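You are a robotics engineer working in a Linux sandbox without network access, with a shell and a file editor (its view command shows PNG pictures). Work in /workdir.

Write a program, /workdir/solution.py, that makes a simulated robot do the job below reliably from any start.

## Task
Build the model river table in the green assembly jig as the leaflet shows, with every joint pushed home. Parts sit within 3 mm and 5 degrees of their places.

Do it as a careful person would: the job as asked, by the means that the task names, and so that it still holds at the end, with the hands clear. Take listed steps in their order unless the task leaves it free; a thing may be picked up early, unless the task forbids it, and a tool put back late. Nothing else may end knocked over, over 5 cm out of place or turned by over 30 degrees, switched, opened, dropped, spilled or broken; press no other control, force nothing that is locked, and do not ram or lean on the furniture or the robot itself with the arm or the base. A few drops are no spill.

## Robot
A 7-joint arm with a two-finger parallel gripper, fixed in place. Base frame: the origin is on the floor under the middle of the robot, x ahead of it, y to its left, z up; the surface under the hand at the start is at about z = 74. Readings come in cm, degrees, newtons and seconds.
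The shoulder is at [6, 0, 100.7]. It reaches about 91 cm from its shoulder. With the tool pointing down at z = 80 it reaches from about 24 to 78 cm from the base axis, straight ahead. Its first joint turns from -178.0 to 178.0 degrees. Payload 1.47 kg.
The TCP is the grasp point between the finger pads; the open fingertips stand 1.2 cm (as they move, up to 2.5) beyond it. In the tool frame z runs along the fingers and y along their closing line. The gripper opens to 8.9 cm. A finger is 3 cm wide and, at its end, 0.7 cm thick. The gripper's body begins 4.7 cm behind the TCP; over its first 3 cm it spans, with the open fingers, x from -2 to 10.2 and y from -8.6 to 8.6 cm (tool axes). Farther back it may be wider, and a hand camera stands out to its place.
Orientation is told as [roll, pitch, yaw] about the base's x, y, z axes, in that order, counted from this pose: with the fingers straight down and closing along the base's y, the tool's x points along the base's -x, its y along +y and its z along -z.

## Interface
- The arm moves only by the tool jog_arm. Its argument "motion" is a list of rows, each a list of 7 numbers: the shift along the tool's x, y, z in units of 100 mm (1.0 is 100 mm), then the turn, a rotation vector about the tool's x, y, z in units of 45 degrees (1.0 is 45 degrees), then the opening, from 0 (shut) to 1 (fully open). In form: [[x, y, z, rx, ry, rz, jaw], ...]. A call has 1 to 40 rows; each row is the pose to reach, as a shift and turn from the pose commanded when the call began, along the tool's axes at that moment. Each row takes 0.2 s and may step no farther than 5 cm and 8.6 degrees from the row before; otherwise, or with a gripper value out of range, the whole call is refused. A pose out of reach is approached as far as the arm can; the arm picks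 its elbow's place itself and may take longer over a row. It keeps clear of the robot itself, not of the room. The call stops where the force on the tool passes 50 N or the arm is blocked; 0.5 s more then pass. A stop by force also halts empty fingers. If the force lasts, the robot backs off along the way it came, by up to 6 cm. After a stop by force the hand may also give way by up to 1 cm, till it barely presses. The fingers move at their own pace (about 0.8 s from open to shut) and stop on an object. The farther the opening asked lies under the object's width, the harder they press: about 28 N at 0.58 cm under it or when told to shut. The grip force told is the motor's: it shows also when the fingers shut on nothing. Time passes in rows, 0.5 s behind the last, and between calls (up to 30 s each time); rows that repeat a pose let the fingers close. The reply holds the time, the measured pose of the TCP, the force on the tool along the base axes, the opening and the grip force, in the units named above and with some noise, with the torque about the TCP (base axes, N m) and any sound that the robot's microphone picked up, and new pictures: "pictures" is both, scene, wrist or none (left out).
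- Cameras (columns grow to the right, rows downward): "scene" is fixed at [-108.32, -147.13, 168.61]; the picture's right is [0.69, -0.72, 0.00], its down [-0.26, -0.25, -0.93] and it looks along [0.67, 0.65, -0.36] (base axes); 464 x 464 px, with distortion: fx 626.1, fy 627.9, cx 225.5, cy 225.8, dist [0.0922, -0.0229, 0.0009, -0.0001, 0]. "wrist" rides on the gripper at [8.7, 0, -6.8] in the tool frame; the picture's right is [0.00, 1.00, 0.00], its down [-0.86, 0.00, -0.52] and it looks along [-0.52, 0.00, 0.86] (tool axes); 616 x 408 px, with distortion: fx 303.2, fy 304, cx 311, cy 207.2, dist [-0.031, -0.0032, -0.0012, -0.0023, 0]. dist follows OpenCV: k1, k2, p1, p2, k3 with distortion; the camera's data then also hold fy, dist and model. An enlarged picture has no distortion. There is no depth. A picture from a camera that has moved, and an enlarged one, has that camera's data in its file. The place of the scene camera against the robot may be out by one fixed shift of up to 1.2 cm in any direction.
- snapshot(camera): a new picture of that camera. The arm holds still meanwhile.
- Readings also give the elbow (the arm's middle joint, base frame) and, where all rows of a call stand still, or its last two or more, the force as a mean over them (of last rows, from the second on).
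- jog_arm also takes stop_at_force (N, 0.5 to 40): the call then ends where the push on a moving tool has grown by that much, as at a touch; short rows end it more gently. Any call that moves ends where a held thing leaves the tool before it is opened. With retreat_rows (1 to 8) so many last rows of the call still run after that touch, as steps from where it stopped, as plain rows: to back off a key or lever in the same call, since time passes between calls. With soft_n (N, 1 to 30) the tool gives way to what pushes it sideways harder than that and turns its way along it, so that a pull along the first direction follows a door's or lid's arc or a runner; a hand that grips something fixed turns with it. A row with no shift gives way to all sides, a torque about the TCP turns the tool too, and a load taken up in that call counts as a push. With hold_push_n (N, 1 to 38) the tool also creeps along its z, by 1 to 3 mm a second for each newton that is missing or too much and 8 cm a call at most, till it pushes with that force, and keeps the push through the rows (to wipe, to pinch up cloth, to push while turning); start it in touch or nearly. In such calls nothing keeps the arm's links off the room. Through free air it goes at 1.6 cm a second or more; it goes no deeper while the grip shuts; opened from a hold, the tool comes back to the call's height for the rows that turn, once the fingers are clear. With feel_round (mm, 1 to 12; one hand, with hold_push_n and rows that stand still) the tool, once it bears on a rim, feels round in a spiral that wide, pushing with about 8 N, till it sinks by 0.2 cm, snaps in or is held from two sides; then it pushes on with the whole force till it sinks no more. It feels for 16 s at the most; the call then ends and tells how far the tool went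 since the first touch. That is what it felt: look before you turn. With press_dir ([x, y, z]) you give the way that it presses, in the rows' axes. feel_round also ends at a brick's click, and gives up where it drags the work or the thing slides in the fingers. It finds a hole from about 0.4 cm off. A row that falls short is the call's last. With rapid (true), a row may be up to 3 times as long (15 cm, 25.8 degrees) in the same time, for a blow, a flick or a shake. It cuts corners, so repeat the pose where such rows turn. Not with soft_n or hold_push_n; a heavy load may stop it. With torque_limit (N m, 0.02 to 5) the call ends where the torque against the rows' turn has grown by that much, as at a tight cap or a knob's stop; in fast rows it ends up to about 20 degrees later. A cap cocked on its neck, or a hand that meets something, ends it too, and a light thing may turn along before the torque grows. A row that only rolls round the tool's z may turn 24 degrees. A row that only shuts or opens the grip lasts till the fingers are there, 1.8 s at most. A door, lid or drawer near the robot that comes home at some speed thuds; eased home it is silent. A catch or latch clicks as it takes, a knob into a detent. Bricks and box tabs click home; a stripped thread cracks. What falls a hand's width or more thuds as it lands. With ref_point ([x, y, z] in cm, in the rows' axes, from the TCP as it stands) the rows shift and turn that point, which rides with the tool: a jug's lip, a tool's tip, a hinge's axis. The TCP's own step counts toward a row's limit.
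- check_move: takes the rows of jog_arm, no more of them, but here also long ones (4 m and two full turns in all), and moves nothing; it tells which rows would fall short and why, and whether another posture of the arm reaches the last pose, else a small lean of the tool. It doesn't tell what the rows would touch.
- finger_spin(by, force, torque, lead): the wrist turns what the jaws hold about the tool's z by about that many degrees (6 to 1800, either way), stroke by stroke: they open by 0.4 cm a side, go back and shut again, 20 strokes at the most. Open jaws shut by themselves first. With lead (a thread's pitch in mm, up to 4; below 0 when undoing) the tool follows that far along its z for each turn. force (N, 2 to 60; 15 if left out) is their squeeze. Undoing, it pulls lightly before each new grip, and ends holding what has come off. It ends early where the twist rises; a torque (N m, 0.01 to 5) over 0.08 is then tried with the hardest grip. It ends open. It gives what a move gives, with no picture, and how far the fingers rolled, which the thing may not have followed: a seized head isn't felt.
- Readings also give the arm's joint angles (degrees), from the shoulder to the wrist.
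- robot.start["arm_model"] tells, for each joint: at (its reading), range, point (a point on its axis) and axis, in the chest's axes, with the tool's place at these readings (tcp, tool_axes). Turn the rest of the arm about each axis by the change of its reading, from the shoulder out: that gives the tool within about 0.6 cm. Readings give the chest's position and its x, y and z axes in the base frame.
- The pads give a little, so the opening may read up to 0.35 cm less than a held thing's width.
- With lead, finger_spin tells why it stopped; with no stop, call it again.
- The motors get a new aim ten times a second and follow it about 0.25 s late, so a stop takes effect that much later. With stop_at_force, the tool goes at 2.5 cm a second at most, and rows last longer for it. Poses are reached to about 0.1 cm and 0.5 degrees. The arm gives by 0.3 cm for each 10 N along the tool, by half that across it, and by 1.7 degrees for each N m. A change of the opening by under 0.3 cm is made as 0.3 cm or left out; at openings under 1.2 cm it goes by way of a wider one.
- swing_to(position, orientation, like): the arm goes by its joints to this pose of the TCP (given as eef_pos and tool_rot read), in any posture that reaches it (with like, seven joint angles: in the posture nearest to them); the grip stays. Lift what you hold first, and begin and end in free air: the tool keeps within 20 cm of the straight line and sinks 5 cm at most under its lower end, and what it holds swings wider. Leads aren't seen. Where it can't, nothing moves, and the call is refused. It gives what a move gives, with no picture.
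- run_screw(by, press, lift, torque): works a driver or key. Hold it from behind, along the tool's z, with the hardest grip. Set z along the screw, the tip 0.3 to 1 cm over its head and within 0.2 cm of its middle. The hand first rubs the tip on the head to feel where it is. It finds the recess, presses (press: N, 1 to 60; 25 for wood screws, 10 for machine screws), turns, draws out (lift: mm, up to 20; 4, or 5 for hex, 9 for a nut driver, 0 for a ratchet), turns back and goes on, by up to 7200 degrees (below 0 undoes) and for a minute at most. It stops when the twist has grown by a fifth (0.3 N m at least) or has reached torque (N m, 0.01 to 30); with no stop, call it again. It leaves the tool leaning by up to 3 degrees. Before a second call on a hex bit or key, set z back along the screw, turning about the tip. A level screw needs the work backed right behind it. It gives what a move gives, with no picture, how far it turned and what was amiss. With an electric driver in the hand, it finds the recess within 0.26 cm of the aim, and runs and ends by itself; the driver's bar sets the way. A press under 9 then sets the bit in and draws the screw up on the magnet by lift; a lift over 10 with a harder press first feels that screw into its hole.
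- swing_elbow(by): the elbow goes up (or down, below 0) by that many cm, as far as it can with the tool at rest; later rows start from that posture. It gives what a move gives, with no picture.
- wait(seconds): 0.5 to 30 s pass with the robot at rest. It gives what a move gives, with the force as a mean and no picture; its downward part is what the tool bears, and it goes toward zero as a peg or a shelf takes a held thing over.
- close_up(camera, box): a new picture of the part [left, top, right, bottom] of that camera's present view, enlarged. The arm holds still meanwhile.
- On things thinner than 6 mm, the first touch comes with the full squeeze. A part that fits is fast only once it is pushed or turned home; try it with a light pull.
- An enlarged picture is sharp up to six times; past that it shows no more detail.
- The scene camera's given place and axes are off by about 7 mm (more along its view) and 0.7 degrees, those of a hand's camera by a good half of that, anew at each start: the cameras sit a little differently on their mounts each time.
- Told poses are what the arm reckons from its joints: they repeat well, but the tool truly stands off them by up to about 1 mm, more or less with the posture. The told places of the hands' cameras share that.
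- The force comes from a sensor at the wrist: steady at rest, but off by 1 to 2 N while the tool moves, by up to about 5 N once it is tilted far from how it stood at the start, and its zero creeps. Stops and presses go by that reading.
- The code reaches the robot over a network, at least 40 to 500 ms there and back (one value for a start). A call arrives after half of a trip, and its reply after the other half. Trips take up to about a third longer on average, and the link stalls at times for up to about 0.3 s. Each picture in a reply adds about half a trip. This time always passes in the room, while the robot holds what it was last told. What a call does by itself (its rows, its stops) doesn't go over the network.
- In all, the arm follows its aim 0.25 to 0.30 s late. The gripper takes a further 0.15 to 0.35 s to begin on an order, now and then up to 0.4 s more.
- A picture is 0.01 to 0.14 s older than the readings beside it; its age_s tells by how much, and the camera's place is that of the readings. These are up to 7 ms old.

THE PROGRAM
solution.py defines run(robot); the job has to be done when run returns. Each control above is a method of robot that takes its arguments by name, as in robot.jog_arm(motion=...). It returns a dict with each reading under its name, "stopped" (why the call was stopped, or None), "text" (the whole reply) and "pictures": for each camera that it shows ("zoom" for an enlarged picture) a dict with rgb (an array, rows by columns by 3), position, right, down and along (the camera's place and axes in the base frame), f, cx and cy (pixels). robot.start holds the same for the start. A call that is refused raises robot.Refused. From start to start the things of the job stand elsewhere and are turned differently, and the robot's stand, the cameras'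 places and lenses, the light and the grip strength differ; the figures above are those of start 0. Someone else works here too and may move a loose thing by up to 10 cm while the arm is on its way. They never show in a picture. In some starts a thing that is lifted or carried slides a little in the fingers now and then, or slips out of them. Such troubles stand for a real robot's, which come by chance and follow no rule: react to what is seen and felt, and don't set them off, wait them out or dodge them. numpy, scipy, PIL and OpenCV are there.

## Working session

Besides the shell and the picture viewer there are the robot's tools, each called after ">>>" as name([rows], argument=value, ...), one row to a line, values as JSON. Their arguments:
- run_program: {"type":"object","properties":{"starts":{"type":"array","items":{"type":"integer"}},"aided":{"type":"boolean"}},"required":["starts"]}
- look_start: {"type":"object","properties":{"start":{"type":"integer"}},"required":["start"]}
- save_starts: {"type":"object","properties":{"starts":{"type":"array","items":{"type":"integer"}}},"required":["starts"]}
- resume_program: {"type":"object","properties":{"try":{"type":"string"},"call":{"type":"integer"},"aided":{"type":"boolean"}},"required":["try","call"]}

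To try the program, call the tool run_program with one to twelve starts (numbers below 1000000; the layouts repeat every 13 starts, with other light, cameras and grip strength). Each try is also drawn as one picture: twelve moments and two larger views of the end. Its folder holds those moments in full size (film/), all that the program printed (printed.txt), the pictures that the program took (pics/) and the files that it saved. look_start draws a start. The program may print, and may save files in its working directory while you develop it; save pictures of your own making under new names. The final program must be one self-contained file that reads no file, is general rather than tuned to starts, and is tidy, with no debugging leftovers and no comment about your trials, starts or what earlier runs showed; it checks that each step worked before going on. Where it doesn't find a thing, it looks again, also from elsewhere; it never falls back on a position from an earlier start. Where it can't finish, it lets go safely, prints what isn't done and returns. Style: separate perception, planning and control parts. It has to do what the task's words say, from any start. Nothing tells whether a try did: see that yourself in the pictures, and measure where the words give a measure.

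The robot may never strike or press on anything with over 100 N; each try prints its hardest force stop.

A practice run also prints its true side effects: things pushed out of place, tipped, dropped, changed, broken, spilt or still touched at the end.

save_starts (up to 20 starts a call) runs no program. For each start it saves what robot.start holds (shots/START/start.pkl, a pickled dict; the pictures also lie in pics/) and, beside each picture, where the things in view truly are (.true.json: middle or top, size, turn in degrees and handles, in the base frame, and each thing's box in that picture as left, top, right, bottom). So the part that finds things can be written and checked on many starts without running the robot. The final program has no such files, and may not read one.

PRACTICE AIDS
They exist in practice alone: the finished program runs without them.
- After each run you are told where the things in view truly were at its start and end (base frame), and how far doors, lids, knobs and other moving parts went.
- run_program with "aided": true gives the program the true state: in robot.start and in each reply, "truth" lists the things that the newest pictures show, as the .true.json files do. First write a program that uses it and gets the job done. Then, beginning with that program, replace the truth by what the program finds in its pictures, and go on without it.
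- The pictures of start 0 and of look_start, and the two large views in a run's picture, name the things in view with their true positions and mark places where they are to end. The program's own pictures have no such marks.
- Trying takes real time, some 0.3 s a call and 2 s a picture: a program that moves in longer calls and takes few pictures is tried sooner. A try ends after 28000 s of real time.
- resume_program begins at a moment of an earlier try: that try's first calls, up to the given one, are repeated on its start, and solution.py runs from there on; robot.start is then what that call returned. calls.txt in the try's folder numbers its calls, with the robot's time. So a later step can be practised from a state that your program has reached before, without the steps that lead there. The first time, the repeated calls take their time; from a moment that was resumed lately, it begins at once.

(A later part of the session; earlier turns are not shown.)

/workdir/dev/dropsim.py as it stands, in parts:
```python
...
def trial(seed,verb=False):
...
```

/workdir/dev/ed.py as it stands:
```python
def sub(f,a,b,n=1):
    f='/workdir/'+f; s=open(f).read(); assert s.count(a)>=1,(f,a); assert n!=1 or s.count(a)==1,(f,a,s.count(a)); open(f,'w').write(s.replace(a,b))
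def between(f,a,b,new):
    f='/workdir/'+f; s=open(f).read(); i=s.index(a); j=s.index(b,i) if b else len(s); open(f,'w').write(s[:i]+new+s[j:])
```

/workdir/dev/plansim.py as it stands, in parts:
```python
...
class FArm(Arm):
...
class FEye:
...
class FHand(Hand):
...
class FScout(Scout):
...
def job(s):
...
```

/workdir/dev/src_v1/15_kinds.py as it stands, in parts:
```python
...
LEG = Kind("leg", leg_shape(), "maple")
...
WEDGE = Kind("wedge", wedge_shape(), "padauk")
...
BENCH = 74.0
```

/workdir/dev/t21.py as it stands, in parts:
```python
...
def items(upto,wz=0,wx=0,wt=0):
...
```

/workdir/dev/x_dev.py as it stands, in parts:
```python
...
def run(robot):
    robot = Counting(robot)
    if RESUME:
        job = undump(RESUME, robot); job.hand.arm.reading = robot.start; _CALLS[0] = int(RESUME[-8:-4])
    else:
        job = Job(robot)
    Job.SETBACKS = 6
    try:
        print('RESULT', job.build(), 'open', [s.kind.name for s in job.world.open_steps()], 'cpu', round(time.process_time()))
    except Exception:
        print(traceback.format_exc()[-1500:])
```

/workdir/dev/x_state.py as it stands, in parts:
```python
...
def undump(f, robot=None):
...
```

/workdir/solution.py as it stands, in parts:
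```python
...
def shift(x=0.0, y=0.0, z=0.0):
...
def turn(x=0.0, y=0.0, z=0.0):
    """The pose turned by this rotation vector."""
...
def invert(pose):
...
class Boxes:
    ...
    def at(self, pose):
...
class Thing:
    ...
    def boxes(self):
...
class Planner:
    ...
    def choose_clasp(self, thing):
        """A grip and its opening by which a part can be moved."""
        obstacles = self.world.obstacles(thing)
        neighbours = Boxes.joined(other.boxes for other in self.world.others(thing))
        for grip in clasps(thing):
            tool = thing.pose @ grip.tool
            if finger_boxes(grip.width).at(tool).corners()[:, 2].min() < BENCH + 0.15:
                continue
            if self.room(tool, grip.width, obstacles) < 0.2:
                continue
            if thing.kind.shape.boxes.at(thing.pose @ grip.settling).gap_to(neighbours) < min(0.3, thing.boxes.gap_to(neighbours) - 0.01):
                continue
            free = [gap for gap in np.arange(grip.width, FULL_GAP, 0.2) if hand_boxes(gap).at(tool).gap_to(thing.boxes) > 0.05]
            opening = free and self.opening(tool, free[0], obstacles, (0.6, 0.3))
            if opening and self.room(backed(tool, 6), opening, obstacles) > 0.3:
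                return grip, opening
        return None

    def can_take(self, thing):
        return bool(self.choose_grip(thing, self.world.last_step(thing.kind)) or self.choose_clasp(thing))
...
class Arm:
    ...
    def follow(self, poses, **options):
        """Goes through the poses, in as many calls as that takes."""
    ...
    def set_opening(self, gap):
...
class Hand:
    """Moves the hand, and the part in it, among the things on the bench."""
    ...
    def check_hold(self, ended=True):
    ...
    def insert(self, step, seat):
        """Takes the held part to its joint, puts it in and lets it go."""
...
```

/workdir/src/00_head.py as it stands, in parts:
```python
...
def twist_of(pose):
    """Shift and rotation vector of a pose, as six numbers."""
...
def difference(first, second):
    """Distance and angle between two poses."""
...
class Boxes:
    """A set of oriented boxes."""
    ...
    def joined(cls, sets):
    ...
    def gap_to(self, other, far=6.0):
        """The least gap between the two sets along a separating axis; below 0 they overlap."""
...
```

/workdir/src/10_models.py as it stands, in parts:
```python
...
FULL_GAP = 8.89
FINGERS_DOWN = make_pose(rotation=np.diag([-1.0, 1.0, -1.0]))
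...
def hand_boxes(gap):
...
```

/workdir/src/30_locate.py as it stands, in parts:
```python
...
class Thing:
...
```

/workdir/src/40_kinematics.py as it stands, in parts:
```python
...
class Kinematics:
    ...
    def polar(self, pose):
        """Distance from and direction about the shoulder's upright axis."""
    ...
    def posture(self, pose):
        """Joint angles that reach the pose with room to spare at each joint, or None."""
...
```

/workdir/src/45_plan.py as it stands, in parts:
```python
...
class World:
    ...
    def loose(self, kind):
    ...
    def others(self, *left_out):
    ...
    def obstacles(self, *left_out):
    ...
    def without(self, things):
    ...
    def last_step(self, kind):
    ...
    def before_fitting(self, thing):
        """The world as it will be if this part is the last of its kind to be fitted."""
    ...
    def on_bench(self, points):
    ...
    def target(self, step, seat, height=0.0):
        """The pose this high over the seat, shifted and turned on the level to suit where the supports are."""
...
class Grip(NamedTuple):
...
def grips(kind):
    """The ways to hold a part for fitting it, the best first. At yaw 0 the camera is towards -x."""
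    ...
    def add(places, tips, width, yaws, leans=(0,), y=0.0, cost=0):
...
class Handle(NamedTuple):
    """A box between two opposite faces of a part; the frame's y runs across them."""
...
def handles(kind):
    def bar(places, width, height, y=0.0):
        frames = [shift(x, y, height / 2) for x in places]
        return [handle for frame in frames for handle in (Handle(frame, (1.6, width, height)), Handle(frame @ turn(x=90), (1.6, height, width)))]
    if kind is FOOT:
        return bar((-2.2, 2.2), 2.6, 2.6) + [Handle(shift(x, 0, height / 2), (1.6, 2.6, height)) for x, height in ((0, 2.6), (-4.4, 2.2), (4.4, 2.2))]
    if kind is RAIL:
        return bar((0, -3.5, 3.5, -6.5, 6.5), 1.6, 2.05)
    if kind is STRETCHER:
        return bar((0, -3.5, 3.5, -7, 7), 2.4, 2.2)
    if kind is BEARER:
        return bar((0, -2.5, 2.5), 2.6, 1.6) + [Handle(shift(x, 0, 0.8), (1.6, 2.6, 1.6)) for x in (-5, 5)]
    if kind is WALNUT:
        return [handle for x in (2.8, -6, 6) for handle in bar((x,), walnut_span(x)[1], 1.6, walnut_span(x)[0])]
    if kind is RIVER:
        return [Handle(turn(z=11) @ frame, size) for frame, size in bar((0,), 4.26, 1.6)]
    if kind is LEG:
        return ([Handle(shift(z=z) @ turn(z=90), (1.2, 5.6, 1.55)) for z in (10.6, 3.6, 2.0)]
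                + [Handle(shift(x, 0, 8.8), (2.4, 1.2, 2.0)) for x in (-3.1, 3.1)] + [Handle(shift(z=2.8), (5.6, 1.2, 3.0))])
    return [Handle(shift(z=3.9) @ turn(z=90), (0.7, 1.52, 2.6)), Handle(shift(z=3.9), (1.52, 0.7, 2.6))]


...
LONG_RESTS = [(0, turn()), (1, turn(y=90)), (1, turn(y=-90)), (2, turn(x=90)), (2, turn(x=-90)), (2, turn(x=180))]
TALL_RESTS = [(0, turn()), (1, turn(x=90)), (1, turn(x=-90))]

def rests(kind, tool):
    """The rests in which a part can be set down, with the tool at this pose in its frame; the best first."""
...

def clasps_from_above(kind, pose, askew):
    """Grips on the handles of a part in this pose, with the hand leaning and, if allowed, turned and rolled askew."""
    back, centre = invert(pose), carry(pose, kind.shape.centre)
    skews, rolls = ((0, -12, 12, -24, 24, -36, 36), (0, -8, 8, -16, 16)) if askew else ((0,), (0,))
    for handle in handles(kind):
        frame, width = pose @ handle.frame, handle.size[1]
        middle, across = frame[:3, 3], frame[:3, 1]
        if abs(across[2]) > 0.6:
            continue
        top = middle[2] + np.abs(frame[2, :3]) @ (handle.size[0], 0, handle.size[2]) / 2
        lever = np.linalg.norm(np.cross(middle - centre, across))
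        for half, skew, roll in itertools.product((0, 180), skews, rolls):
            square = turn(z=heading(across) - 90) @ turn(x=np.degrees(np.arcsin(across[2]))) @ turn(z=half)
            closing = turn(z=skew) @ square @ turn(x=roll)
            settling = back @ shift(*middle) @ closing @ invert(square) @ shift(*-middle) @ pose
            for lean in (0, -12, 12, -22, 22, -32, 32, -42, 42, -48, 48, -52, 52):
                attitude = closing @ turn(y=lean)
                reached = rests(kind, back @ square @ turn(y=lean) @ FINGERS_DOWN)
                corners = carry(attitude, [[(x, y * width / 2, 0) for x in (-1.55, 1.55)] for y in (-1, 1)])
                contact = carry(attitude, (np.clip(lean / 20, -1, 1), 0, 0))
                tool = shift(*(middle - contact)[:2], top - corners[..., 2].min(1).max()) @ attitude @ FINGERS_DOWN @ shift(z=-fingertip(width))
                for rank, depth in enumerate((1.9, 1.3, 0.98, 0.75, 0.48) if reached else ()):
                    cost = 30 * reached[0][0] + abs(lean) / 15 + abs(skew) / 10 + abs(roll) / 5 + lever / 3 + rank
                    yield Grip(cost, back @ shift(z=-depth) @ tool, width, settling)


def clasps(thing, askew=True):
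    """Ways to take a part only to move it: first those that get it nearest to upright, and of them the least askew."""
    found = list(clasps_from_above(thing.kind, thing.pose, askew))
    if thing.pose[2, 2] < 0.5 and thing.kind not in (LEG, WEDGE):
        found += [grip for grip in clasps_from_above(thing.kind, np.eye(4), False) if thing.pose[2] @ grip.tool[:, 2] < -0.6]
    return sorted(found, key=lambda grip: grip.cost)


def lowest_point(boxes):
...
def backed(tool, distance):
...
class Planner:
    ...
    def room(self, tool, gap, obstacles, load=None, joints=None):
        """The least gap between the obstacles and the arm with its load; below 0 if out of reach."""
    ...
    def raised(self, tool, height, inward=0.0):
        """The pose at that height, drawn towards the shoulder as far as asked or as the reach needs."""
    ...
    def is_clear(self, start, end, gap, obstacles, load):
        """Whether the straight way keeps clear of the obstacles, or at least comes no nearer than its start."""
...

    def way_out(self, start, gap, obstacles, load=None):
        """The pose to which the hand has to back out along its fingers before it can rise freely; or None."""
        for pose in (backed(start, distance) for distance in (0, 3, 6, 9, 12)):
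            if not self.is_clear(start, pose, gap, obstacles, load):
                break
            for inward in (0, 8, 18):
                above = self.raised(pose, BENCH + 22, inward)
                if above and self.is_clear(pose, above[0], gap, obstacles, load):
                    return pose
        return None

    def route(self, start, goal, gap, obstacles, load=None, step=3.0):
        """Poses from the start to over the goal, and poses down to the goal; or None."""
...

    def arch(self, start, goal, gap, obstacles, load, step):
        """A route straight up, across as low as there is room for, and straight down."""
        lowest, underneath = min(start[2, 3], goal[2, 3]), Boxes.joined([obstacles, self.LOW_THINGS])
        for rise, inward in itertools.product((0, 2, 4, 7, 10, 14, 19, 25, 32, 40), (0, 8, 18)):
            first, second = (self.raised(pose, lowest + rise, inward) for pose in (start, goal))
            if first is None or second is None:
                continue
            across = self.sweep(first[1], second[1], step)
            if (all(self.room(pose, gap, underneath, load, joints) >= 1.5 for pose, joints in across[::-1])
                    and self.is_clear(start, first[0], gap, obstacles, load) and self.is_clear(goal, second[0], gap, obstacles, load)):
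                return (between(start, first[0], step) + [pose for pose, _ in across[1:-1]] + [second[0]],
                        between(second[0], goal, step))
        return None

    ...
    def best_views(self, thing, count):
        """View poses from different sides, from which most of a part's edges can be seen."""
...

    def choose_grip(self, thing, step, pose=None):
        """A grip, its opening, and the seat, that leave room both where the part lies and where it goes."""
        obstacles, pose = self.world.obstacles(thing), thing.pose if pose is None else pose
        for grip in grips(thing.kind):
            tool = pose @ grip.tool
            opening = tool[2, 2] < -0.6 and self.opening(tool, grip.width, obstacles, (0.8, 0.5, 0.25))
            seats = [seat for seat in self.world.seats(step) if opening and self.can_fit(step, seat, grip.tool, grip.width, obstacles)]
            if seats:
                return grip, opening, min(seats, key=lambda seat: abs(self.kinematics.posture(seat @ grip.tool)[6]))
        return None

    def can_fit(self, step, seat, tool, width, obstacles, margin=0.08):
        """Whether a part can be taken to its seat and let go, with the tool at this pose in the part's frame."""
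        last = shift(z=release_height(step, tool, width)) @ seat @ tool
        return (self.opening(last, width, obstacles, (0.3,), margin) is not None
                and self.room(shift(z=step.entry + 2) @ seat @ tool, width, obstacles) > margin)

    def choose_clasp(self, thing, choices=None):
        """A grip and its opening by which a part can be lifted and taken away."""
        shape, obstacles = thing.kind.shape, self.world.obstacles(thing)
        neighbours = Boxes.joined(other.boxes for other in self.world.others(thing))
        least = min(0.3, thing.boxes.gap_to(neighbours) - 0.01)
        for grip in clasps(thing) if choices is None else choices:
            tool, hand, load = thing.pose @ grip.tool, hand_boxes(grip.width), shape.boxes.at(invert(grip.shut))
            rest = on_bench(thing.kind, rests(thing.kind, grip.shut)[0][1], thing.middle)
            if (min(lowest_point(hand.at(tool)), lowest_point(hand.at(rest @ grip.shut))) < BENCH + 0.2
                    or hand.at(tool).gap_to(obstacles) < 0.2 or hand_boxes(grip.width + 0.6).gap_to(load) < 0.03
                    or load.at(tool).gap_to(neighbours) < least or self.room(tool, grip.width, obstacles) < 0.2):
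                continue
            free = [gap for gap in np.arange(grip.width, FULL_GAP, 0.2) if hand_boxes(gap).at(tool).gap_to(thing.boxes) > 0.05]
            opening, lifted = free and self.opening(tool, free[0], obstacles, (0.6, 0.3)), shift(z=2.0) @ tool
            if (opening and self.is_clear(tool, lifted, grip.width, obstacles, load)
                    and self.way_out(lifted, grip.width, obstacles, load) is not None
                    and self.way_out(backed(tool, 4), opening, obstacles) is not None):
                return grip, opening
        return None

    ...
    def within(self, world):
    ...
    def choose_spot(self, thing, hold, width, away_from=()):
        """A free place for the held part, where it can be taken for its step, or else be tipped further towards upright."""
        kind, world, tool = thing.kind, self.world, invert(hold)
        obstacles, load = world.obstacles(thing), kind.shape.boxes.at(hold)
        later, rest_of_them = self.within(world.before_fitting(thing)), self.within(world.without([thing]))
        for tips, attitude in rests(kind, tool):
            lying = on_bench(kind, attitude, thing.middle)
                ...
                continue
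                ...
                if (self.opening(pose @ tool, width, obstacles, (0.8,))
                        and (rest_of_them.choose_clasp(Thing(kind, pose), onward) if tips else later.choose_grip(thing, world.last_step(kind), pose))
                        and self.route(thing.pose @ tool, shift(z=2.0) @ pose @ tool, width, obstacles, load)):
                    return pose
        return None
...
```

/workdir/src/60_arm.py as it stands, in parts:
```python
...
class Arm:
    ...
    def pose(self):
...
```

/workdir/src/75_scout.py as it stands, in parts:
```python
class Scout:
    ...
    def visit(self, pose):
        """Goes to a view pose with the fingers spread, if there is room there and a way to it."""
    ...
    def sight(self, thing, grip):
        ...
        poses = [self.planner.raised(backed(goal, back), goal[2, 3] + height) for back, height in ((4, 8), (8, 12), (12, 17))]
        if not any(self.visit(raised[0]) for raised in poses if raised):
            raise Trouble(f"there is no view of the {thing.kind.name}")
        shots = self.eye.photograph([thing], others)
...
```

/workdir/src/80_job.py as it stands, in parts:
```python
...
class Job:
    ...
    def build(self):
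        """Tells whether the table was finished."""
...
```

View /workdir/dev/a.png

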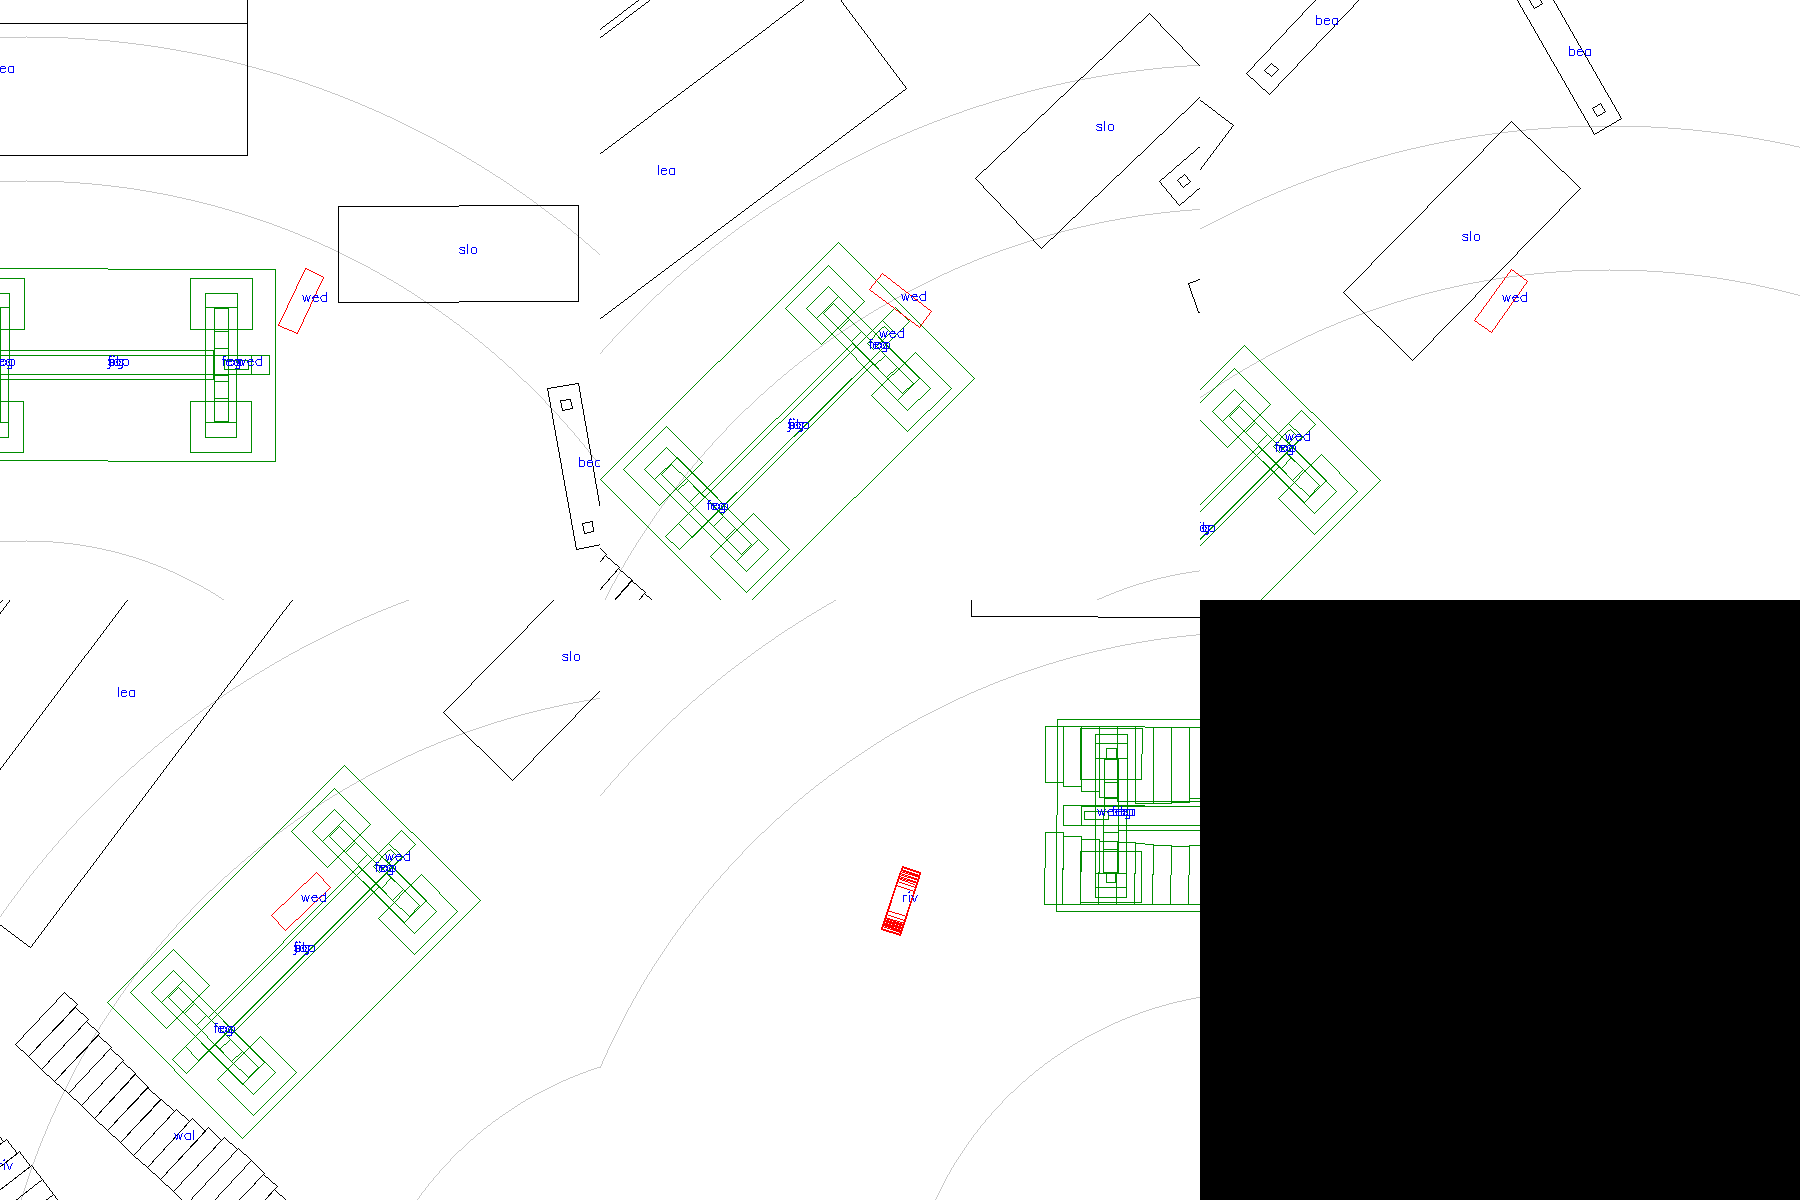

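```bash
cd /workdir; cat > /tmp/e7.py <<'E'
import sys; sys.path.insert(0,'/workdir/dev')
from ed import *
P='src/45_plan.py'; S='src/75_scout.py'
sub(P,'''    return [Handle(shift(z=3.9) @ turn(z=90), (0.7, 1.52, 2.6)), Handle(shift(z=3.9), (1.52, 0.7, 2.6))]
''','''    return ([Handle(shift(z=z) @ turn(z=90), (0.7, 1 + 0.135 * z, 1.6)) for z in (3.9, 2.6, 0.9)]
            + [Handle(shift(z=3.9), (1.52, 0.7, 2.6)), Handle(shift(z=2.6) @ turn(x=90), (1.0, 5.2, 0.7))])
''')
sub(S,'''        if not any(self.visit(raised[0]) for raised in poses if raised):
            raise''','''        if not (any(self.visit(raised[0]) for raised in poses if raised) or any(map(self.visit, self.planner.best_views(thing, 3)))):
            raise''')
E
python3 /tmp/e7.py; cd dev; cat > t28.py <<'E'
from dropsim import *
for seed in (6,38,39,45,10): j,t,p0=trial(seed,False)
E
python3 t28.py; cat > x_drop.py <<'E'
DROPS = {}   # step index -> share of the way
_insert, _move = Hand.insert, Hand.move
def _drop_insert(self, step, seat):
    k = self.world.steps.index(step)
    done = self.world.__dict__.setdefault('dropped', set())
    if k in DROPS and k not in done:
        done.add(k)
        goal = self.world.target(step, seat, step.entry + 2.0) @ invert(self.hold)
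        across, down = self.planner.route(self.arm.aim, goal, self.width, self.world.obstacles(self.held), self.held.kind.shape.boxes.at(self.hold))
        way = across + down
        way = way[:max(1, int(len(way) * DROPS[k]))]
        self.arm.follow(way[:-1]) if len(way) > 1 else None
        self.arm.opening = self.width + 1.0
        self.arm.follow([way[-1]] * 4)
        print('DROPPED', step.kind.name, 'at', (self.arm.pose @ self.hold @ shift(*step.kind.shape.centre))[:3, 3])
        self.arm.set_opening(0)
        self.check_hold(False)
    return _insert(self, step, seat)
Hand.insert = _drop_insert
E
cd ..; dev/build.sh dev/x_state.py dev/x_dev.py dev/x_drop.py; sed -i 's/^DROPS = {}/DROPS = {0: 0.5, 3: 0.5, 6: 0.5, 8: 0.6}/; s/Job.SETBACKS = 6/Job.SETBACKS = 10/' solution.py
```

```text
6 lay 7 k 6 wedge up [ 0. -1.  0.] gap 0.3 True moves 2 [] 7
38 lay 2 k 6 wedge up [0. 1. 0.] gap -0.0 True moves 2 [] 9
39 lay 10 k 6 wedge up [0. 1. 0.] gap 15.0 True moves 2 [] 8
45 lay 10 k 7 wedge up [ 0. -1.  0.] gap -0.0 the hand can't get at the wedge moves 0 [] 21
10 lay 11 k 12 river up [ 0.  0. -1.] gap 4.9 there is no clear way moves 2 [] 8
2348 solution.py
```

>>> run_program(starts=[7])

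```text
start 7: the program ran to its end; ended at 684 s after 499 calls; force stops 0; side effects: none; picture: runs/026_start7/film.png
truly, at the start (base frame, cm): table foot middle [47.2, -27.0, 75.3], turned -14.0 degrees; table leg middle [59.9, -28.5, 80.5], turned -90.0 degrees; tusk wedge middle [59.9, -38.8, 77.4], turned -90.0 degrees; top bearer middle [47.3, -53.8, 75.6], turned 86.0 degrees; walnut top half middle [46.9, 13.1, 74.8], turned 176.0 degrees; table foot middle [43.7, -38.8, 75.3], turned 94.0 degrees; table leg middle [59.9, -33.5, 80.5], turned -90.0 degrees; tusk wedge middle [59.9, -43.2, 77.4], turned -90.0 degrees; top bearer middle [42.2, -45.9, 75.6], turned -80.0 degrees; walnut top half middle [49.0, 33.6, 74.8], turned 5.0 degrees; foot rail middle [39.7, -9.0, 75.0], turned -89.0 degrees; slotted stretcher middle [30.3, -16.6, 75.1], turned 95.0 degrees; resin river middle [45.7, 23.1, 74.8], turned -6.0 degrees; slotted block middle [59.9, -36.0, 75.0], turned -90.0 degrees
truly, at the end (base frame, cm): table foot middle [50.8, 2.8, 76.2], turned 90.0 degrees; table leg middle [65.4, -23.6, 77.9], turned -92.0 degrees; tusk wedge middle [59.9, -38.8, 77.4], turned -90.0 degrees; top bearer middle [47.3, -53.8, 75.6], turned 86.0 degrees; walnut top half middle [46.9, 13.1, 74.8], turned 176.0 degrees; table foot middle [50.8, -16.3, 76.2], turned -90.0 degrees; table leg middle [50.8, -16.4, 81.9], turned -90.0 degrees; tusk wedge middle [60.0, -43.2, 77.4], turned -90.0 degrees; top bearer middle [42.2, -45.9, 75.6], turned -80.0 degrees; walnut top half middle [49.0, 33.6, 74.8], turned 5.0 degrees; foot rail middle [50.8, -6.8, 76.4], turned -90.0 degrees; slotted stretcher middle [30.3, -16.6, 75.1], turned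 95.0 degrees; resin river middle [45.7, 23.1, 74.8], turned -6.0 degrees; slotted block middle [59.9, -36.0, 75.0], turned -90.0 degrees; leaflet middle [77.8, 2.9, 87.3], turned -90.0 degrees
ged by as much as was asked; the commanded pose now lies on the row's line, as far along as the tool got 0.28 0.24 [-0.3, 0.8, 0.4] 1.6
down 0.08 [ 0.01 -0.01  0.28 -0.22 -0.01  0.1 ] [-0.2, 0.9, 0.3]
[k19] inspect foot rail [-0.02  0.06 -0.02 -0.52  0.07  0.05] 0.97 0.44 315.2 0.02
[c349]
==== step 3 leg t 471.2
[k20] sight leg [-0.04  0.11  0.02  0.28  0.27 -0.25] 0.79 0.66
at grip leg 0.0 7.2 True [-0.01  0.02  0.02  0.07  0.2   0.16] 0.6 0.46 [ 0.01  0.01  0.01 -0.01  0.08  0.06]
shut 5.59 5.6 20.5 [-0.3, 0.8, 0.4]
[k21] hold [ 0.01  0.02 -0.03  0.1  -0.04 -0.11] 0.79 0.66
DROPPED leg at [ 56.05 -22.14  85.33]
Setback: the leg slipped out of the fingers.
[c371]
loose slotted block 0.8 0.74 406.5 0.02
loose leg 0.64 0.58 502.8 0.24
loose wedge 0.59 0.43 89.8 0.15
[k22] search leg 6 [np.float32(0.95)] [0.67 0.37 0.29 0.27 0.19 0.19 0.16 0.16]
[k23] found [ 65.48 -23.53  77.81 111.95  -2.47 138.59] [ 0.98 -0.    0.21] 0.69 0.63
[c422]
[k24] inspect foot [-0.01  0.04 -0.01 -0.15 -0.01  0.34] 0.71 0.56 360.4 0.01
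[k25] inspect foot [-0.04 -0.02 -0.01  0.2  -0.14  0.24] 0.67 0.49 362.4 0.01
[k26] inspect foot rail [-0.05  0.03 -0.01  0.94 -0.02  0.1 ] 0.65 0.54 585.0 0.01
[c455]
==== step 3 leg t 624.1
[k27] sight leg [ 0.04  0.04  0.02  0.1  -0.14 -0.  ] 0.77 0.62
at grip leg 0.0 7.2 True [-0.03 -0.03 -0.04  0.08 -0.01  0.  ] 0.58 0.42 [ 0.03 -0.01 -0.   -0.1  -0.19 -0.58]
shut 5.59 5.6 20.9 [-0.8, 0.8, 3.0]
[k28] hold [-0.01 -0.04 -0.02  0.02 -0.03  0.14] 0.72 0.56
[k29] hold [ 0.02 -0.   -0.01 -0.08 -0.03 -0.12] 0.73 0.61
hover (0, 0) [ 0.03 -0.06  0.03 -0.19 -0.07 -0.15]
stopped: stopped in row 18: the force on the tool changed by as much as was asked; the commanded pose now lies on the row's line, as far along as the tool got 0.22 0.25 [-0.6, 0.8, 0.7] 5.59
down 0.01 [ 0.04  0.01  0.21 -0.19 -0.07 -0.15] [-0.7, 0.9, 0.6]
spread [ 9.64  0.04  1.27  0.3  -0.12 90.09] [0.1, 2.5, 0.6]
[k30] inspect leg [ 0.08  0.03  0.02  0.06  0.   -0.02] 0.7 0.54 242.0 0.01
[c499]
Setback: the hand can't get at the leg.
[c499]
Setback: the hand can't get at the leg.
[c499]
Setback: the hand can't get at the leg.
[c499]
Setback: the hand can't get at the leg.
[c499]
Setback: the hand can't get at the leg.
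[c499]
Setback: the hand can't get at the leg.
[c499]
Setback: the hand can't get at the leg.
[c499]
Setback: the hand can't get at the leg.
[c499]
RESULT False open ['leg', 'stretcher', 'wedge', 'wedge', 'bearer', 'bearer', 'walnut half', 'walnut half', 'river'] cpu 170
```

```bash
cd /workdir/dev; sed -n 1,45p ../runs/026_start7/printed.txt | cut -c1-170; python3 show.py 026_start7 3 23 -w
```

```text
slips [0.09 0.22 0.08 0.1  0.05 0.08]
calibration [4, 4, 3, 4, 3, 4, 4, 4] [ 0.13  0.17 -0.65 -0.01  0.13 -0.25] [ 50.79  -6.69  74.85   0.02   0.04 -89.9 ] [0.   0.   0.01]
[c90]
==== step 0 foot t 112.8
[k1] sight foot [-0.07 -0.01 -0.04  0.    0.01 -0.16] 0.87 0.86
at grip foot 0.0 4.2 True [-0.01 -0.02 -0.02 -0.1  -0.21 -0.06] 0.63 0.58 [-0.03 -0.   -0.03 -0.23  0.01  0.02]
shut 2.58 2.6 20.8 [-0.4, 0.4, 0.0]
[k2] hold [ 0.02 -0.01  0.    0.03 -0.04 -0.17] 0.84 0.81
DROPPED foot at [ 42.24 -18.08  81.29]
Setback: the foot slipped out of the fingers.
[c116]
loose foot rail 0.84 0.54 780.0 0.58
loose stretcher 0.84 0.48 633.0 0.16
loose slotted block 0.79 0.7 320.7 0.25
loose leg 0.67 0.57 363.0 0.28
[k3] search foot 6 [np.float32(0.91)] [0.68 0.68 0.68 0.68 0.55 0.55 0.55 0.47]
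[k4] found [ 41.79 -18.39  75.75 -28.87 -29.26  87.46] [-0.  -0.6  0.8] 0.89 0.86
[c171]
==== step 0 foot t 245.6
[k5] sight foot [-0.04 -0.08 -0.04  0.   -0.   -0.26] 0.84 0.75
at grip foot 0.0 4.2 True [ 0.03 -0.01 -0.01 -0.1   0.   -0.  ] 0.68 0.56 [-0.03 -0.03 -0.02 -0.03  0.2  -0.08]
shut 2.58 2.6 20.9 [-0.3, 0.3, 0.1]
[k6] hold [ 0.02 -0.01 -0.01 -0.01 -0.03  0.01] 0.84 0.67
[k7] hold [ 0.   -0.01 -0.01 -0.01 -0.01 -0.03] 0.85 0.77
hover (0, 0) [ 0.02 -0.03 -0.01  0.06  0.07 -0.08]
stopped: stopped in row 13: the force on the tool changed by as much as was asked; the commanded pose now lies on the row's line, as far along as the tool got 0.24 0.12 [
down 0.03 [-0.01  0.05  0.23  0.06  0.07 -0.08] [-0.3, 0.4, 0.2]
[k8] inspect foot [ 0.03  0.04 -0.03  0.03  0.18 -0.08] 0.88 0.8 230.6 0.01
[c219]
==== relocate foot rail t 306.7
[k9] sight foot rail [0.01 0.01 0.13 0.01 0.03 0.14] 0.93 0.91
clasp 1.0 3.0 [ 0. -0. -1.] [0.   0.   3.25]
at grip foot rail 1.0 3.0 True [ 0.03 -0.02  0.01  0.1  -0.   -0.04] 0.88 0.74 [-0.01 -0.02  0.01 -0.19  0.49 -0.08]
shut 1.6 1.6 20.9 [-0.5, 0.0, 0.6]
[k10] hold [ 0.   -0.   -0.01  0.02  0.   -0.1 ] 0.91 0.87
spot [ 63.5   27.53  74.     0.     0.   179.75]
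[k11] hold [-0.   -0.01  0.    0.01 -0.   -0.1 ] 0.88 0.84
[c249]
==== step 1 foot t 346.6
[k12] sight foot [-0.05  0.02  0.02  0.17  0.39 -0.38] 0.88 0.8
at grip foot 1.0 3.6 True [-0.03  0.01 -0.01  0.13 -0.24 -0.1 ] 0.69 0.64 [ 0.06 -0.    0.    0.55 -0.01 -0.1 ]
shut 2.58 2.6 20.6 [-0.6, 0.1, -0.4]
[k13] hold [-0.01 -0.01 -0.02 -0.04 -0.07  0.13] 0.88 0.77
[k14] hold [ 0.   -0.   -0.   -0.02  0.01 -0.03] 0.87 0.84
hover (0, 0) [ 0.    0.01  0.02  0.12 -0.01 -0.1 ]
```

View /workdir/dev/a.png

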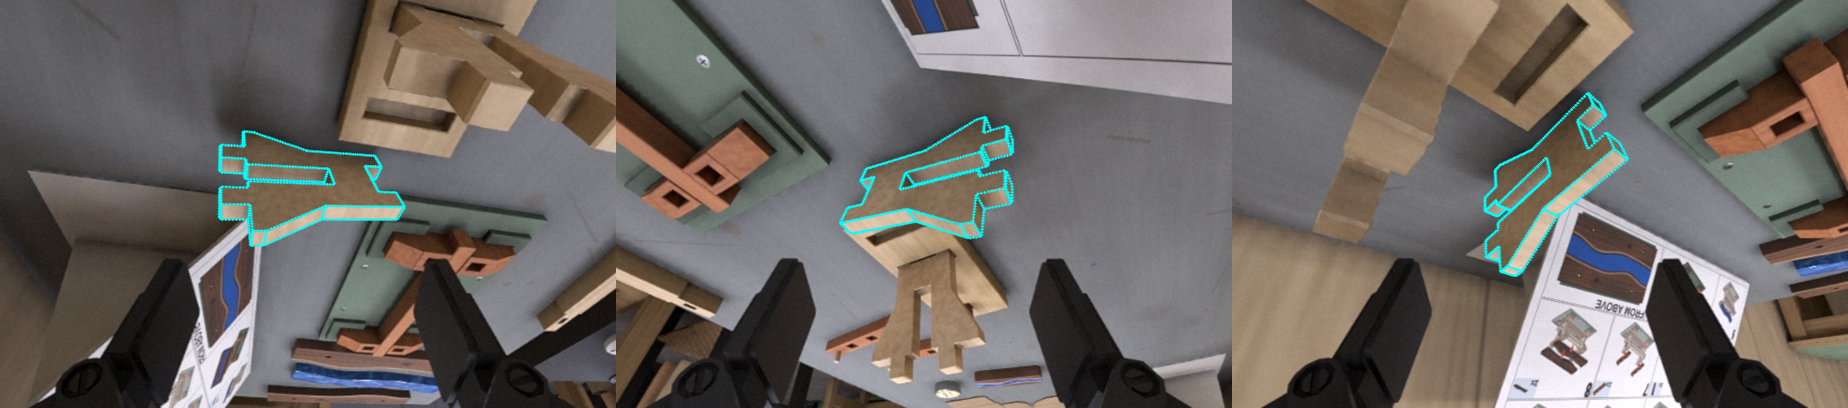

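```bash
cd /workdir/dev; cat > t29.py <<'E'
from lib import *
import collections
def why(pl,thing):
    self=pl; shape, obstacles = thing.kind.shape, self.world.obstacles(thing)
    neighbours = Boxes.joined(other.boxes for other in self.world.others(thing))
    least = min(0.3, thing.boxes.gap_to(neighbours) - 0.01); C=collections.Counter()
    for grip in clasps(thing):
        tool, hand, load = thing.pose @ grip.tool, hand_boxes(grip.width), shape.boxes.at(invert(grip.shut))
        rest = on_bench(thing.kind, rests(thing.kind, grip.shut)[0][1], thing.middle)
        def f():
            if lowest_point(hand.at(tool))<BENCH+.2: return 'bench'
            if lowest_point(hand.at(rest @ grip.shut)) < BENCH + 0.2: return 'bench later'
            if hand.at(tool).gap_to(obstacles) < 0.2: return 'obst'
            if hand_boxes(grip.width + 0.6).gap_to(load) < 0.03: return 'own'
            if load.at(tool).gap_to(neighbours) < least: return 'neigh'
            r=self.room(tool, grip.width, obstacles)
            if r<0.2: return 'reach' if r<-9 else 'forearm'
            free = [gap for gap in np.arange(grip.width, FULL_GAP, 0.2) if hand_boxes(gap).at(tool).gap_to(thing.boxes) > 0.05]
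            opening, lifted = free and self.opening(tool, free[0], obstacles, (0.6, 0.3)), shift(z=2.0) @ tool
            if not opening: return 'opening'
            if not self.is_clear(tool, lifted, grip.width, obstacles, load): return 'lift'
            if self.way_out(lifted, grip.width, obstacles, load) is None: return 'out'
            if self.way_out(backed(tool, 4), opening, obstacles) is None: return 'in'
            return 'ok'
        C[int(grip.cost//30),f()]+=1
    print(sorted(C.items()))
if __name__=='__main__':
    j=undump('/workdir/runs/026_start7/c0499.pkl'); t=j.world.loose(LEG)[0]; print(t.pose); why(j.planner,t)
E
python3 t29.py
```

```text
[[ -0.21   -0.042   0.977  59.925]
 [  0.007  -0.999  -0.042 -23.29 ]
 [  0.978  -0.002   0.21   76.615]
 [  0.      0.      0.      1.   ]]
[((0, 'bench'), 350), ((0, 'bench later'), 84), ((0, 'neigh'), 4), ((0, 'obst'), 2944), ((0, 'own'), 471), ((0, 'reach'), 347)]
```

```bash
cd /workdir; cat > /tmp/e8.py <<'E'
import sys; sys.path.insert(0,'/workdir/dev')
from ed import *
P='src/45_plan.py'; S='src/75_scout.py'
between(P,'TALL_RESTS = ','def clasps_from_above','''TALL_RESTS = {kind: [(0, turn()), (1, turn(x=90)), (1, turn(x=-90)), (1, turn(y=90 - taper)), (1, turn(y=taper - 90))]
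              for kind, taper in ((LEG, 11.8), (WEDGE, 3.85))}


def rests(kind, tool):
    """The rests in which a part can be set down, with the tool at this pose in its frame; the best first."""
    return [(tips, attitude) for tips, attitude in TALL_RESTS.get(kind, LONG_RESTS) if attitude[2] @ tool[:, 2] < -0.6]


''')
sub(P,"thing.pose[2, 2] < 0.5 and thing.kind not in (LEG, WEDGE):","thing.pose[2, 2] < 0.5 and thing.kind not in TALL_RESTS:")
E
python3 /tmp/e8.py; cd dev; python3 t29.py; cat > t28.py <<'E'
from dropsim import *
import plansim
def cont(f):
    j0=undump(f); j=job(0); j.world=j0.world; j.planner=j0.planner; j.hand=FHand(FArm(j0.planner.kinematics),FEye(),j0.planner); j.hand.arm.aim=j0.hand.arm.aim; j.scout=FScout(j.hand); plansim.VERB=True
    print(j.build())
cont('/workdir/runs/026_start7/c0499.pkl')
_t=Hand.travel
def tr(s,g):
    try: _t(s,g)
    except Trouble:
        traceback.print_stack(limit=4); ob=s.world.obstacles(s.held); print(twist_of(s.arm.aim),twist_of(g),s.held, s.arm.opening,[s.planner.room(p,s.arm.opening,ob) for p in (s.arm.aim,g)],[s.planner.way_out(p,s.arm.opening,ob) is None for p in (s.arm.aim,g)], s.planner.kinematics.posture(s.arm.aim), s.planner.kinematics.posture(g)); raise
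Hand.travel=tr
trial(10,True)
E
python3 t28.py
```

```text
[[ -0.21   -0.042   0.977  59.925]
 [  0.007  -0.999  -0.042 -23.29 ]
 [  0.978  -0.002   0.21   76.615]
 [  0.      0.      0.      1.   ]]
[((0, 'bench'), 350), ((0, 'bench later'), 84), ((0, 'neigh'), 4), ((0, 'obst'), 2944), ((0, 'own'), 471), ((0, 'reach'), 347), ((1, 'bench'), 350), ((1, 'in'), 1), ((1, 'lift'), 3), ((1, 'neigh'), 1028), ((1, 'obst'), 2746), ((1, 'ok'), 1548), ((1, 'opening'), 164), ((1, 'out'), 12), ((1, 'own'), 2830), ((1, 'reach'), 768)]
   ==== relocate leg t 0
   clasp 30.963333333333335 2.5999999999999996 [ 0.     0.002 -1.   ] [ 3.559 -0.002  3.565]
   spot [ 43.014 -37.169  76.741 -81.105 -44.571 -99.799]
   ==== relocate leg t 0
   clasp 3.5970462681520297 2.5999999999999996 [-0.284 -0.447 -0.848] [ 5.363 -0.     9.753]
   spot [  46.     -32.468   74.      -0.      -0.    -122.418]
   ==== step 4 leg t 0
   ==== step 5 stretcher t 0
   ==== step 6 wedge t 0
   ==== step 7 wedge t 0
   ==== step 8 bearer t 0
   ==== step 9 bearer t 0
   ==== step 10 walnut half t 0
   ==== step 11 walnut half t 0
   ==== step 12 river t 0
True
   ==== relocate river t 0
   clasp 36.8 6.0600000000000005 [ 0.644  0.181 -0.743] [ 0.818  0.159 -2.308]
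   spot [ 43.279  29.263  89.    -82.52  -59.645 -82.52 ]
   ==== relocate river t 0
   clasp 7.466666666666667 6.260000000000001 [-0.336 -0.537 -0.774] [1.218 0.237 3.792]
[  41.634   30.022  106.62    -0.    -175.       0.   ] [ 46.037  34.938  93.312 124.906  96.741 -52.971] None 6.260000000000001 [np.float64(1.5108723519275122), np.float64(2.188361160880616)] [False, False] [  38.501    0.604    0.      99.212    3.131   84.108 -141.895] [ 45.495  57.222   0.     37.46   -9.465 123.614 -32.506]
10 lay 11 k 12 river up [ 0.  0. -1.] gap 4.9 there is no clear way moves 2 [] 8  File "<string>", line 2242, in relocate
  File "/workdir/dev/plansim.py", line 26, in take
    def take(s,thing,grip,opening): s.arm.w=0; so=s.arm.set_opening; s.arm.set_opening=lambda g:(setattr(s.arm,'w',grip.width if g==0 else 0),so(g)); Hand.take(s,thing,grip,opening); del s.arm.set_opening
  File "<string>", line 1784, in take
  File "/workdir/dev/t28.py", line 11, in tr
    traceback.print_stack(limit=4); ob=s.world.obstacles(s.held); print(twist_of(s.arm.aim),twist_of(g),s.held, s.arm.opening,[s.planner.room(p,s.arm.opening,ob) for p in (s.arm.aim,g)],[s.planner.way_out(p,s.arm.opening,ob) is None for p in (s.arm.aim,g)], s.planner.kinematics.posture(s.arm.aim), s.planner.kinematics.posture(g)); raise
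```

```bash
cd /workdir; cat > /tmp/e9.py <<'E'
import sys; sys.path.insert(0,'/workdir/dev')
from ed import *
P='src/45_plan.py'; S='src/75_scout.py'
between(P,'    def way_out(self','    def arch(self','''    def overhead(self, pose):
        """An easy pose high over the bench, in the same direction from the shoulder."""
        azimuth = self.kinematics.polar(pose)[1]
        return shift(*self.kinematics.shoulder[:2]) @ turn(z=azimuth) @ shift(42, 0, BENCH + 42) @ turn(z=180) @ FINGERS_DOWN

    def way_down(self, goal, gap, obstacles, load=None, step=3.0):
        """A route to the goal from overhead, at the last along the fingers if need be; or None."""
        for pose in (backed(goal, distance) for distance in (0, 5, 10)):
            if self.is_clear(goal, pose, gap, obstacles, load) and (arch := self.arch(self.overhead(goal), pose, gap, obstacles, load, step)):
                return [self.overhead(goal)] + arch[0], arch[1] + between(pose, goal, 1.0)
        return None

    def route(self, start, goal, gap, obstacles, load=None, step=3.0):
        """Poses from the start to over the goal, and poses down to the goal; or None."""
        if direct := self.arch(start, goal, gap, obstacles, load, step):
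            return direct
        forth = self.way_down(goal, gap, obstacles, load, step)
        back = forth and self.way_down(start, gap, obstacles, load, step)
        over = back and self.arch(back[0][0], forth[0][0], gap, obstacles, load, step)
        return over and ((back[0] + back[1])[::-1] + over[0] + over[1] + forth[0], forth[1])

''')
sub(P,'''            if (opening and self.is_clear(tool, lifted, grip.width, obstacles, load)
                    and self.way_out(lifted, grip.width, obstacles, load) is not None
                    and self.way_out(backed(tool, 4), opening, obstacles) is not None):
                return grip, opening
''','''            if opening and self.is_clear(tool, lifted, grip.width, obstacles, load) and all(difference(tool, other)[1] > 15 for other in dead_ends):
                if self.way_down(lifted, grip.width, obstacles, load) and self.way_down(backed(tool, 4), opening, self.world.obstacles()):
                    return grip, opening
                dead_ends.append(tool)
''')
sub(P,'''        least = min(0.3, thing.boxes.gap_to(neighbours) - 0.01)
''','''        least, dead_ends = min(0.3, thing.boxes.gap_to(neighbours) - 0.01), []
''')
sub(P,'self.way_down(backed(tool, 4), opening, self.world.obstacles())','self.way_down(backed(tool, 4), opening, Boxes.joined([obstacles, thing.boxes]))')
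E
python3 /tmp/e9.py; cd dev; python3 t28.py | tail -8;  (timeout 500 python3 dropsim.py 50 90 > /tmp/p1.txt 2>&1 &  (python3 plansim.py 3 4 5 10; timeout 400 python3 dropsim.py 90 120) > /tmp/p2.txt 2>&1; wait); cat /tmp/p1.txt /tmp/p2.txt | awk '!/True moves/ || $NF>15'; cat /tmp/p[12].txt | wc -l
```

```text
   ==== relocate river t 0
   clasp 36.8 6.0600000000000005 [ 0.644  0.181 -0.743] [ 0.818  0.159 -2.308]
   spot [ 46.699  32.083  89.    -26.072 -87.231 -26.072]
   ==== relocate river t 0
   clasp 6.8 6.0600000000000005 [ 0.551 -0.515 -0.657] [0.818 0.159 3.908]
   spot [ 46.03   32.522  74.      0.      0.    -33.282]
   ==== step 12 river t 0
10 lay 11 k 12 river up [ 0.  0. -1.] gap 4.9 True moves 2 [] 11
51 lay 6 k 12 river up [0. 0. 1.] gap 0.0 True moves 1 [] 18
   UNREACHABLE [  45.085   14.942   76.981 -166.748   -5.32   -64.009]
   UNREACHABLE [  45.085   14.942   76.981 -166.748   -5.32   -64.009]
   UNREACHABLE [  45.085   14.942   76.981 -166.748   -5.32   -64.009]
68 lay 7 k 6 wedge up [ 0. -1.  0.] gap -0.0 the hand can't get at the wedge moves 0 [] 29
73 lay 3 k 6 wedge up [ 0. -1.  0.] gap -0.0 the hand can't get at the wedge moves 0 [('walnut half', 1)] 30
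82 lay 11 k 12 river up [0. 0. 1.] gap 0.0 there is no clear way moves 0 [] 2
3 True [('walnut half', 1), ('bearer', 1)] 10
4 True [('foot', 1), ('bearer', 1), ('bearer', 1), ('walnut half', 1)] 18
5 True [('foot', 1), ('leg', 1), ('leg', 1)] 80
10 True [('bearer', 1), ('bearer', 1)] 20
93 lay 10 k 12 river up [0. 0. 1.] gap 0.0 there is no clear way moves 0 [] 1
100 lay 11 k 10 walnut half up [ 0.  0. -1.] gap -0.0 True moves 2 [] 21
101 lay 6 k 12 river up [0. 0. 1.] gap 0.4 the hand can't get at the river moves 0 [] 3
106 lay 8 k 12 river up [ 0.  0. -1.] gap 0.9 there is no view of the river moves 2 [] 23
110 lay 8 k 12 river up [0. 0. 1.] gap 0.0 there is no clear way moves 0 [] 2
114 lay 1 k 9 bearer up [0. 0. 1.] gap 0.0 True moves 1 [] 16
77
```

```bash
cd /workdir; cat > /tmp/e10.py <<'E'
import sys; sys.path.insert(0,'/workdir/dev')
from ed import *
P='src/45_plan.py'; S='src/75_scout.py'
between(P,'    def choose_grip(self','    def can_fit(self','''    def can_fetch(self, thing, grip, opening, obstacles):
        """Whether the hand can come down to this grip, and then lift the part and carry it off."""
        tool, load = thing.pose @ grip.tool, thing.kind.shape.boxes.at(invert(grip.shut))
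        lifted = shift(z=2.0) @ tool
        return (self.is_clear(tool, lifted, grip.width, obstacles, load) and self.way_down(lifted, grip.width, obstacles, load)
                and self.way_down(backed(tool, 4), opening, Boxes.joined([obstacles, thing.boxes])))

    def choose_grip(self, thing, step):
        """A grip, its opening, and the seat, that leave room both where the part lies and where it goes."""
        obstacles = self.world.obstacles(thing)
        for grip in grips(thing.kind):
            tool = thing.pose @ grip.tool
            opening = tool[2, 2] < -0.6 and self.opening(tool, grip.width, obstacles, (0.8, 0.5, 0.25))
            seats = [seat for seat in self.world.seats(step) if opening and self.can_fit(step, seat, grip.tool, grip.width, obstacles)]
            if seats and self.can_fetch(thing, grip, opening, obstacles):
                return grip, opening, min(seats, key=lambda seat: abs(self.kinematics.posture(seat @ grip.tool)[6]))
        return None

''')
between(P,'            opening, lifted = free and','        return None\n\n    def can_take','''            opening = free and self.opening(tool, free[0], obstacles, (0.6, 0.3))
            if opening and all(difference(tool, other)[1] > 9 for other in dead_ends):
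                if self.can_fetch(thing, grip, opening, obstacles):
                    return grip, opening
                dead_ends.append(tool)
''')
sub(P,'''        later, rest_of_them = self.within(world.before_fitting(thing)), self.within(world.without([thing]))
''','''        now, later = self.within(world.without([thing])), self.within(world.before_fitting(thing).without([thing]))
''')
sub(P,'''(rest_of_them.choose_clasp(Thing(kind, pose), onward) if tips else later.choose_grip(thing, world.last_step(kind), pose))''','''(now.choose_clasp(Thing(kind, pose), onward) if tips else later.choose_grip(Thing(kind, pose), world.last_step(kind)))''')
E
python3 /tmp/e10.py; cd dev; cat > t28.py <<'E'
from dropsim import *
for seed in map(int,sys.argv[1:]): j,t,p0=trial(seed,True); print(twist_of(invert(j.world.jig.pose)@t.pose@shift(*t.kind.shape.centre)), t.middle, len(j.planner.best_views(t,3)))
E
python3 t28.py 82 93 110 101 106 & python3 plansim.py 0 1 2 3 4 6 7 8 9 10 11; wait
```

```text
0 True [] 13
1 True [] 14
   ==== relocate river t 0
   clasp 6.333333333333333 6.660000000000001 [ 0.47  -0.245 -0.848] [0.368 0.156 3.669]
   spot [ 48.53   27.522  74.      0.      0.    171.436]
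   ==== step 12 river t 0
82 lay 11 k 12 river up [0. 0. 1.] gap 0.0 True moves 1 [] 31
2 True [] 14
[ -0.    0.   13.5   0.    0.  180. ] [50.615  3.026 88.4  ] 3
   ==== relocate river t 0
   clasp 6.666666666666666 6.260000000000001 [ 0.14  -0.347 -0.927] [-0.045  0.001  3.885]
   spot [  28.5     57.5     74.      -0.      -0.    -124.024]
   ==== step 12 river t 0
93 lay 10 k 12 river up [0. 0. 1.] gap 0.0 True moves 1 [] 26
3 True [('walnut half', 1), ('bearer', 1)] 19
4 True [('foot', 1), ('bearer', 1), ('bearer', 1), ('walnut half', 1)] 24
6 True [] 12
7 True [] 12
[  0.    0.   13.5   0.    0.  180. ] [44.136 34.646 88.4  ] 3
   ==== relocate river t 0
   clasp 7.533333333333333 7.260000000000002 [ 0.517  0.116 -0.848] [0.328 0.23  3.669]
   spot [  5.97   62.49   74.      0.      0.    -88.342]
   ==== step 12 river t 0
110 lay 8 k 12 river up [0. 0. 1.] gap 0.0 True moves 1 [] 58
[-0.   0.  13.5  0.   0.   0. ] [30.056 48.88  88.4  ] 3
101 lay 6 k 12 river up [0. 0. 1.] gap 0.4 the hand can't get at the river moves 0 [] 2
8 True [] 12
9 True [] 11
[-19.479  -0.802  -0.1     0.      0.    -69.938] [22.872 54.872 74.8  ] 3
   ==== relocate river t 0
   clasp 36.8 6.0600000000000005 [ 0.65   0.158 -0.743] [-0.818 -0.159 -2.308]
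   spot [  2.743  62.156  89.    -19.364  88.479  19.364]
   ==== relocate river t 0
   clasp 7.466666666666667 6.260000000000001 [-0.622 -0.121 -0.774] [-1.218 -0.237  3.792]
   spot [  3.47   57.49   74.      0.      0.    114.689]
   ==== step 12 river t 0
106 lay 8 k 12 river up [ 0.  0. -1.] gap 0.9 there is no view of the river moves 2 [] 21
[-24.786 -12.906  -0.1     0.      0.    160.14 ] [ 3.47 57.49 74.8 ] 3
10 True [('bearer', 1), ('bearer', 1)] 21
11 True [] 12
```

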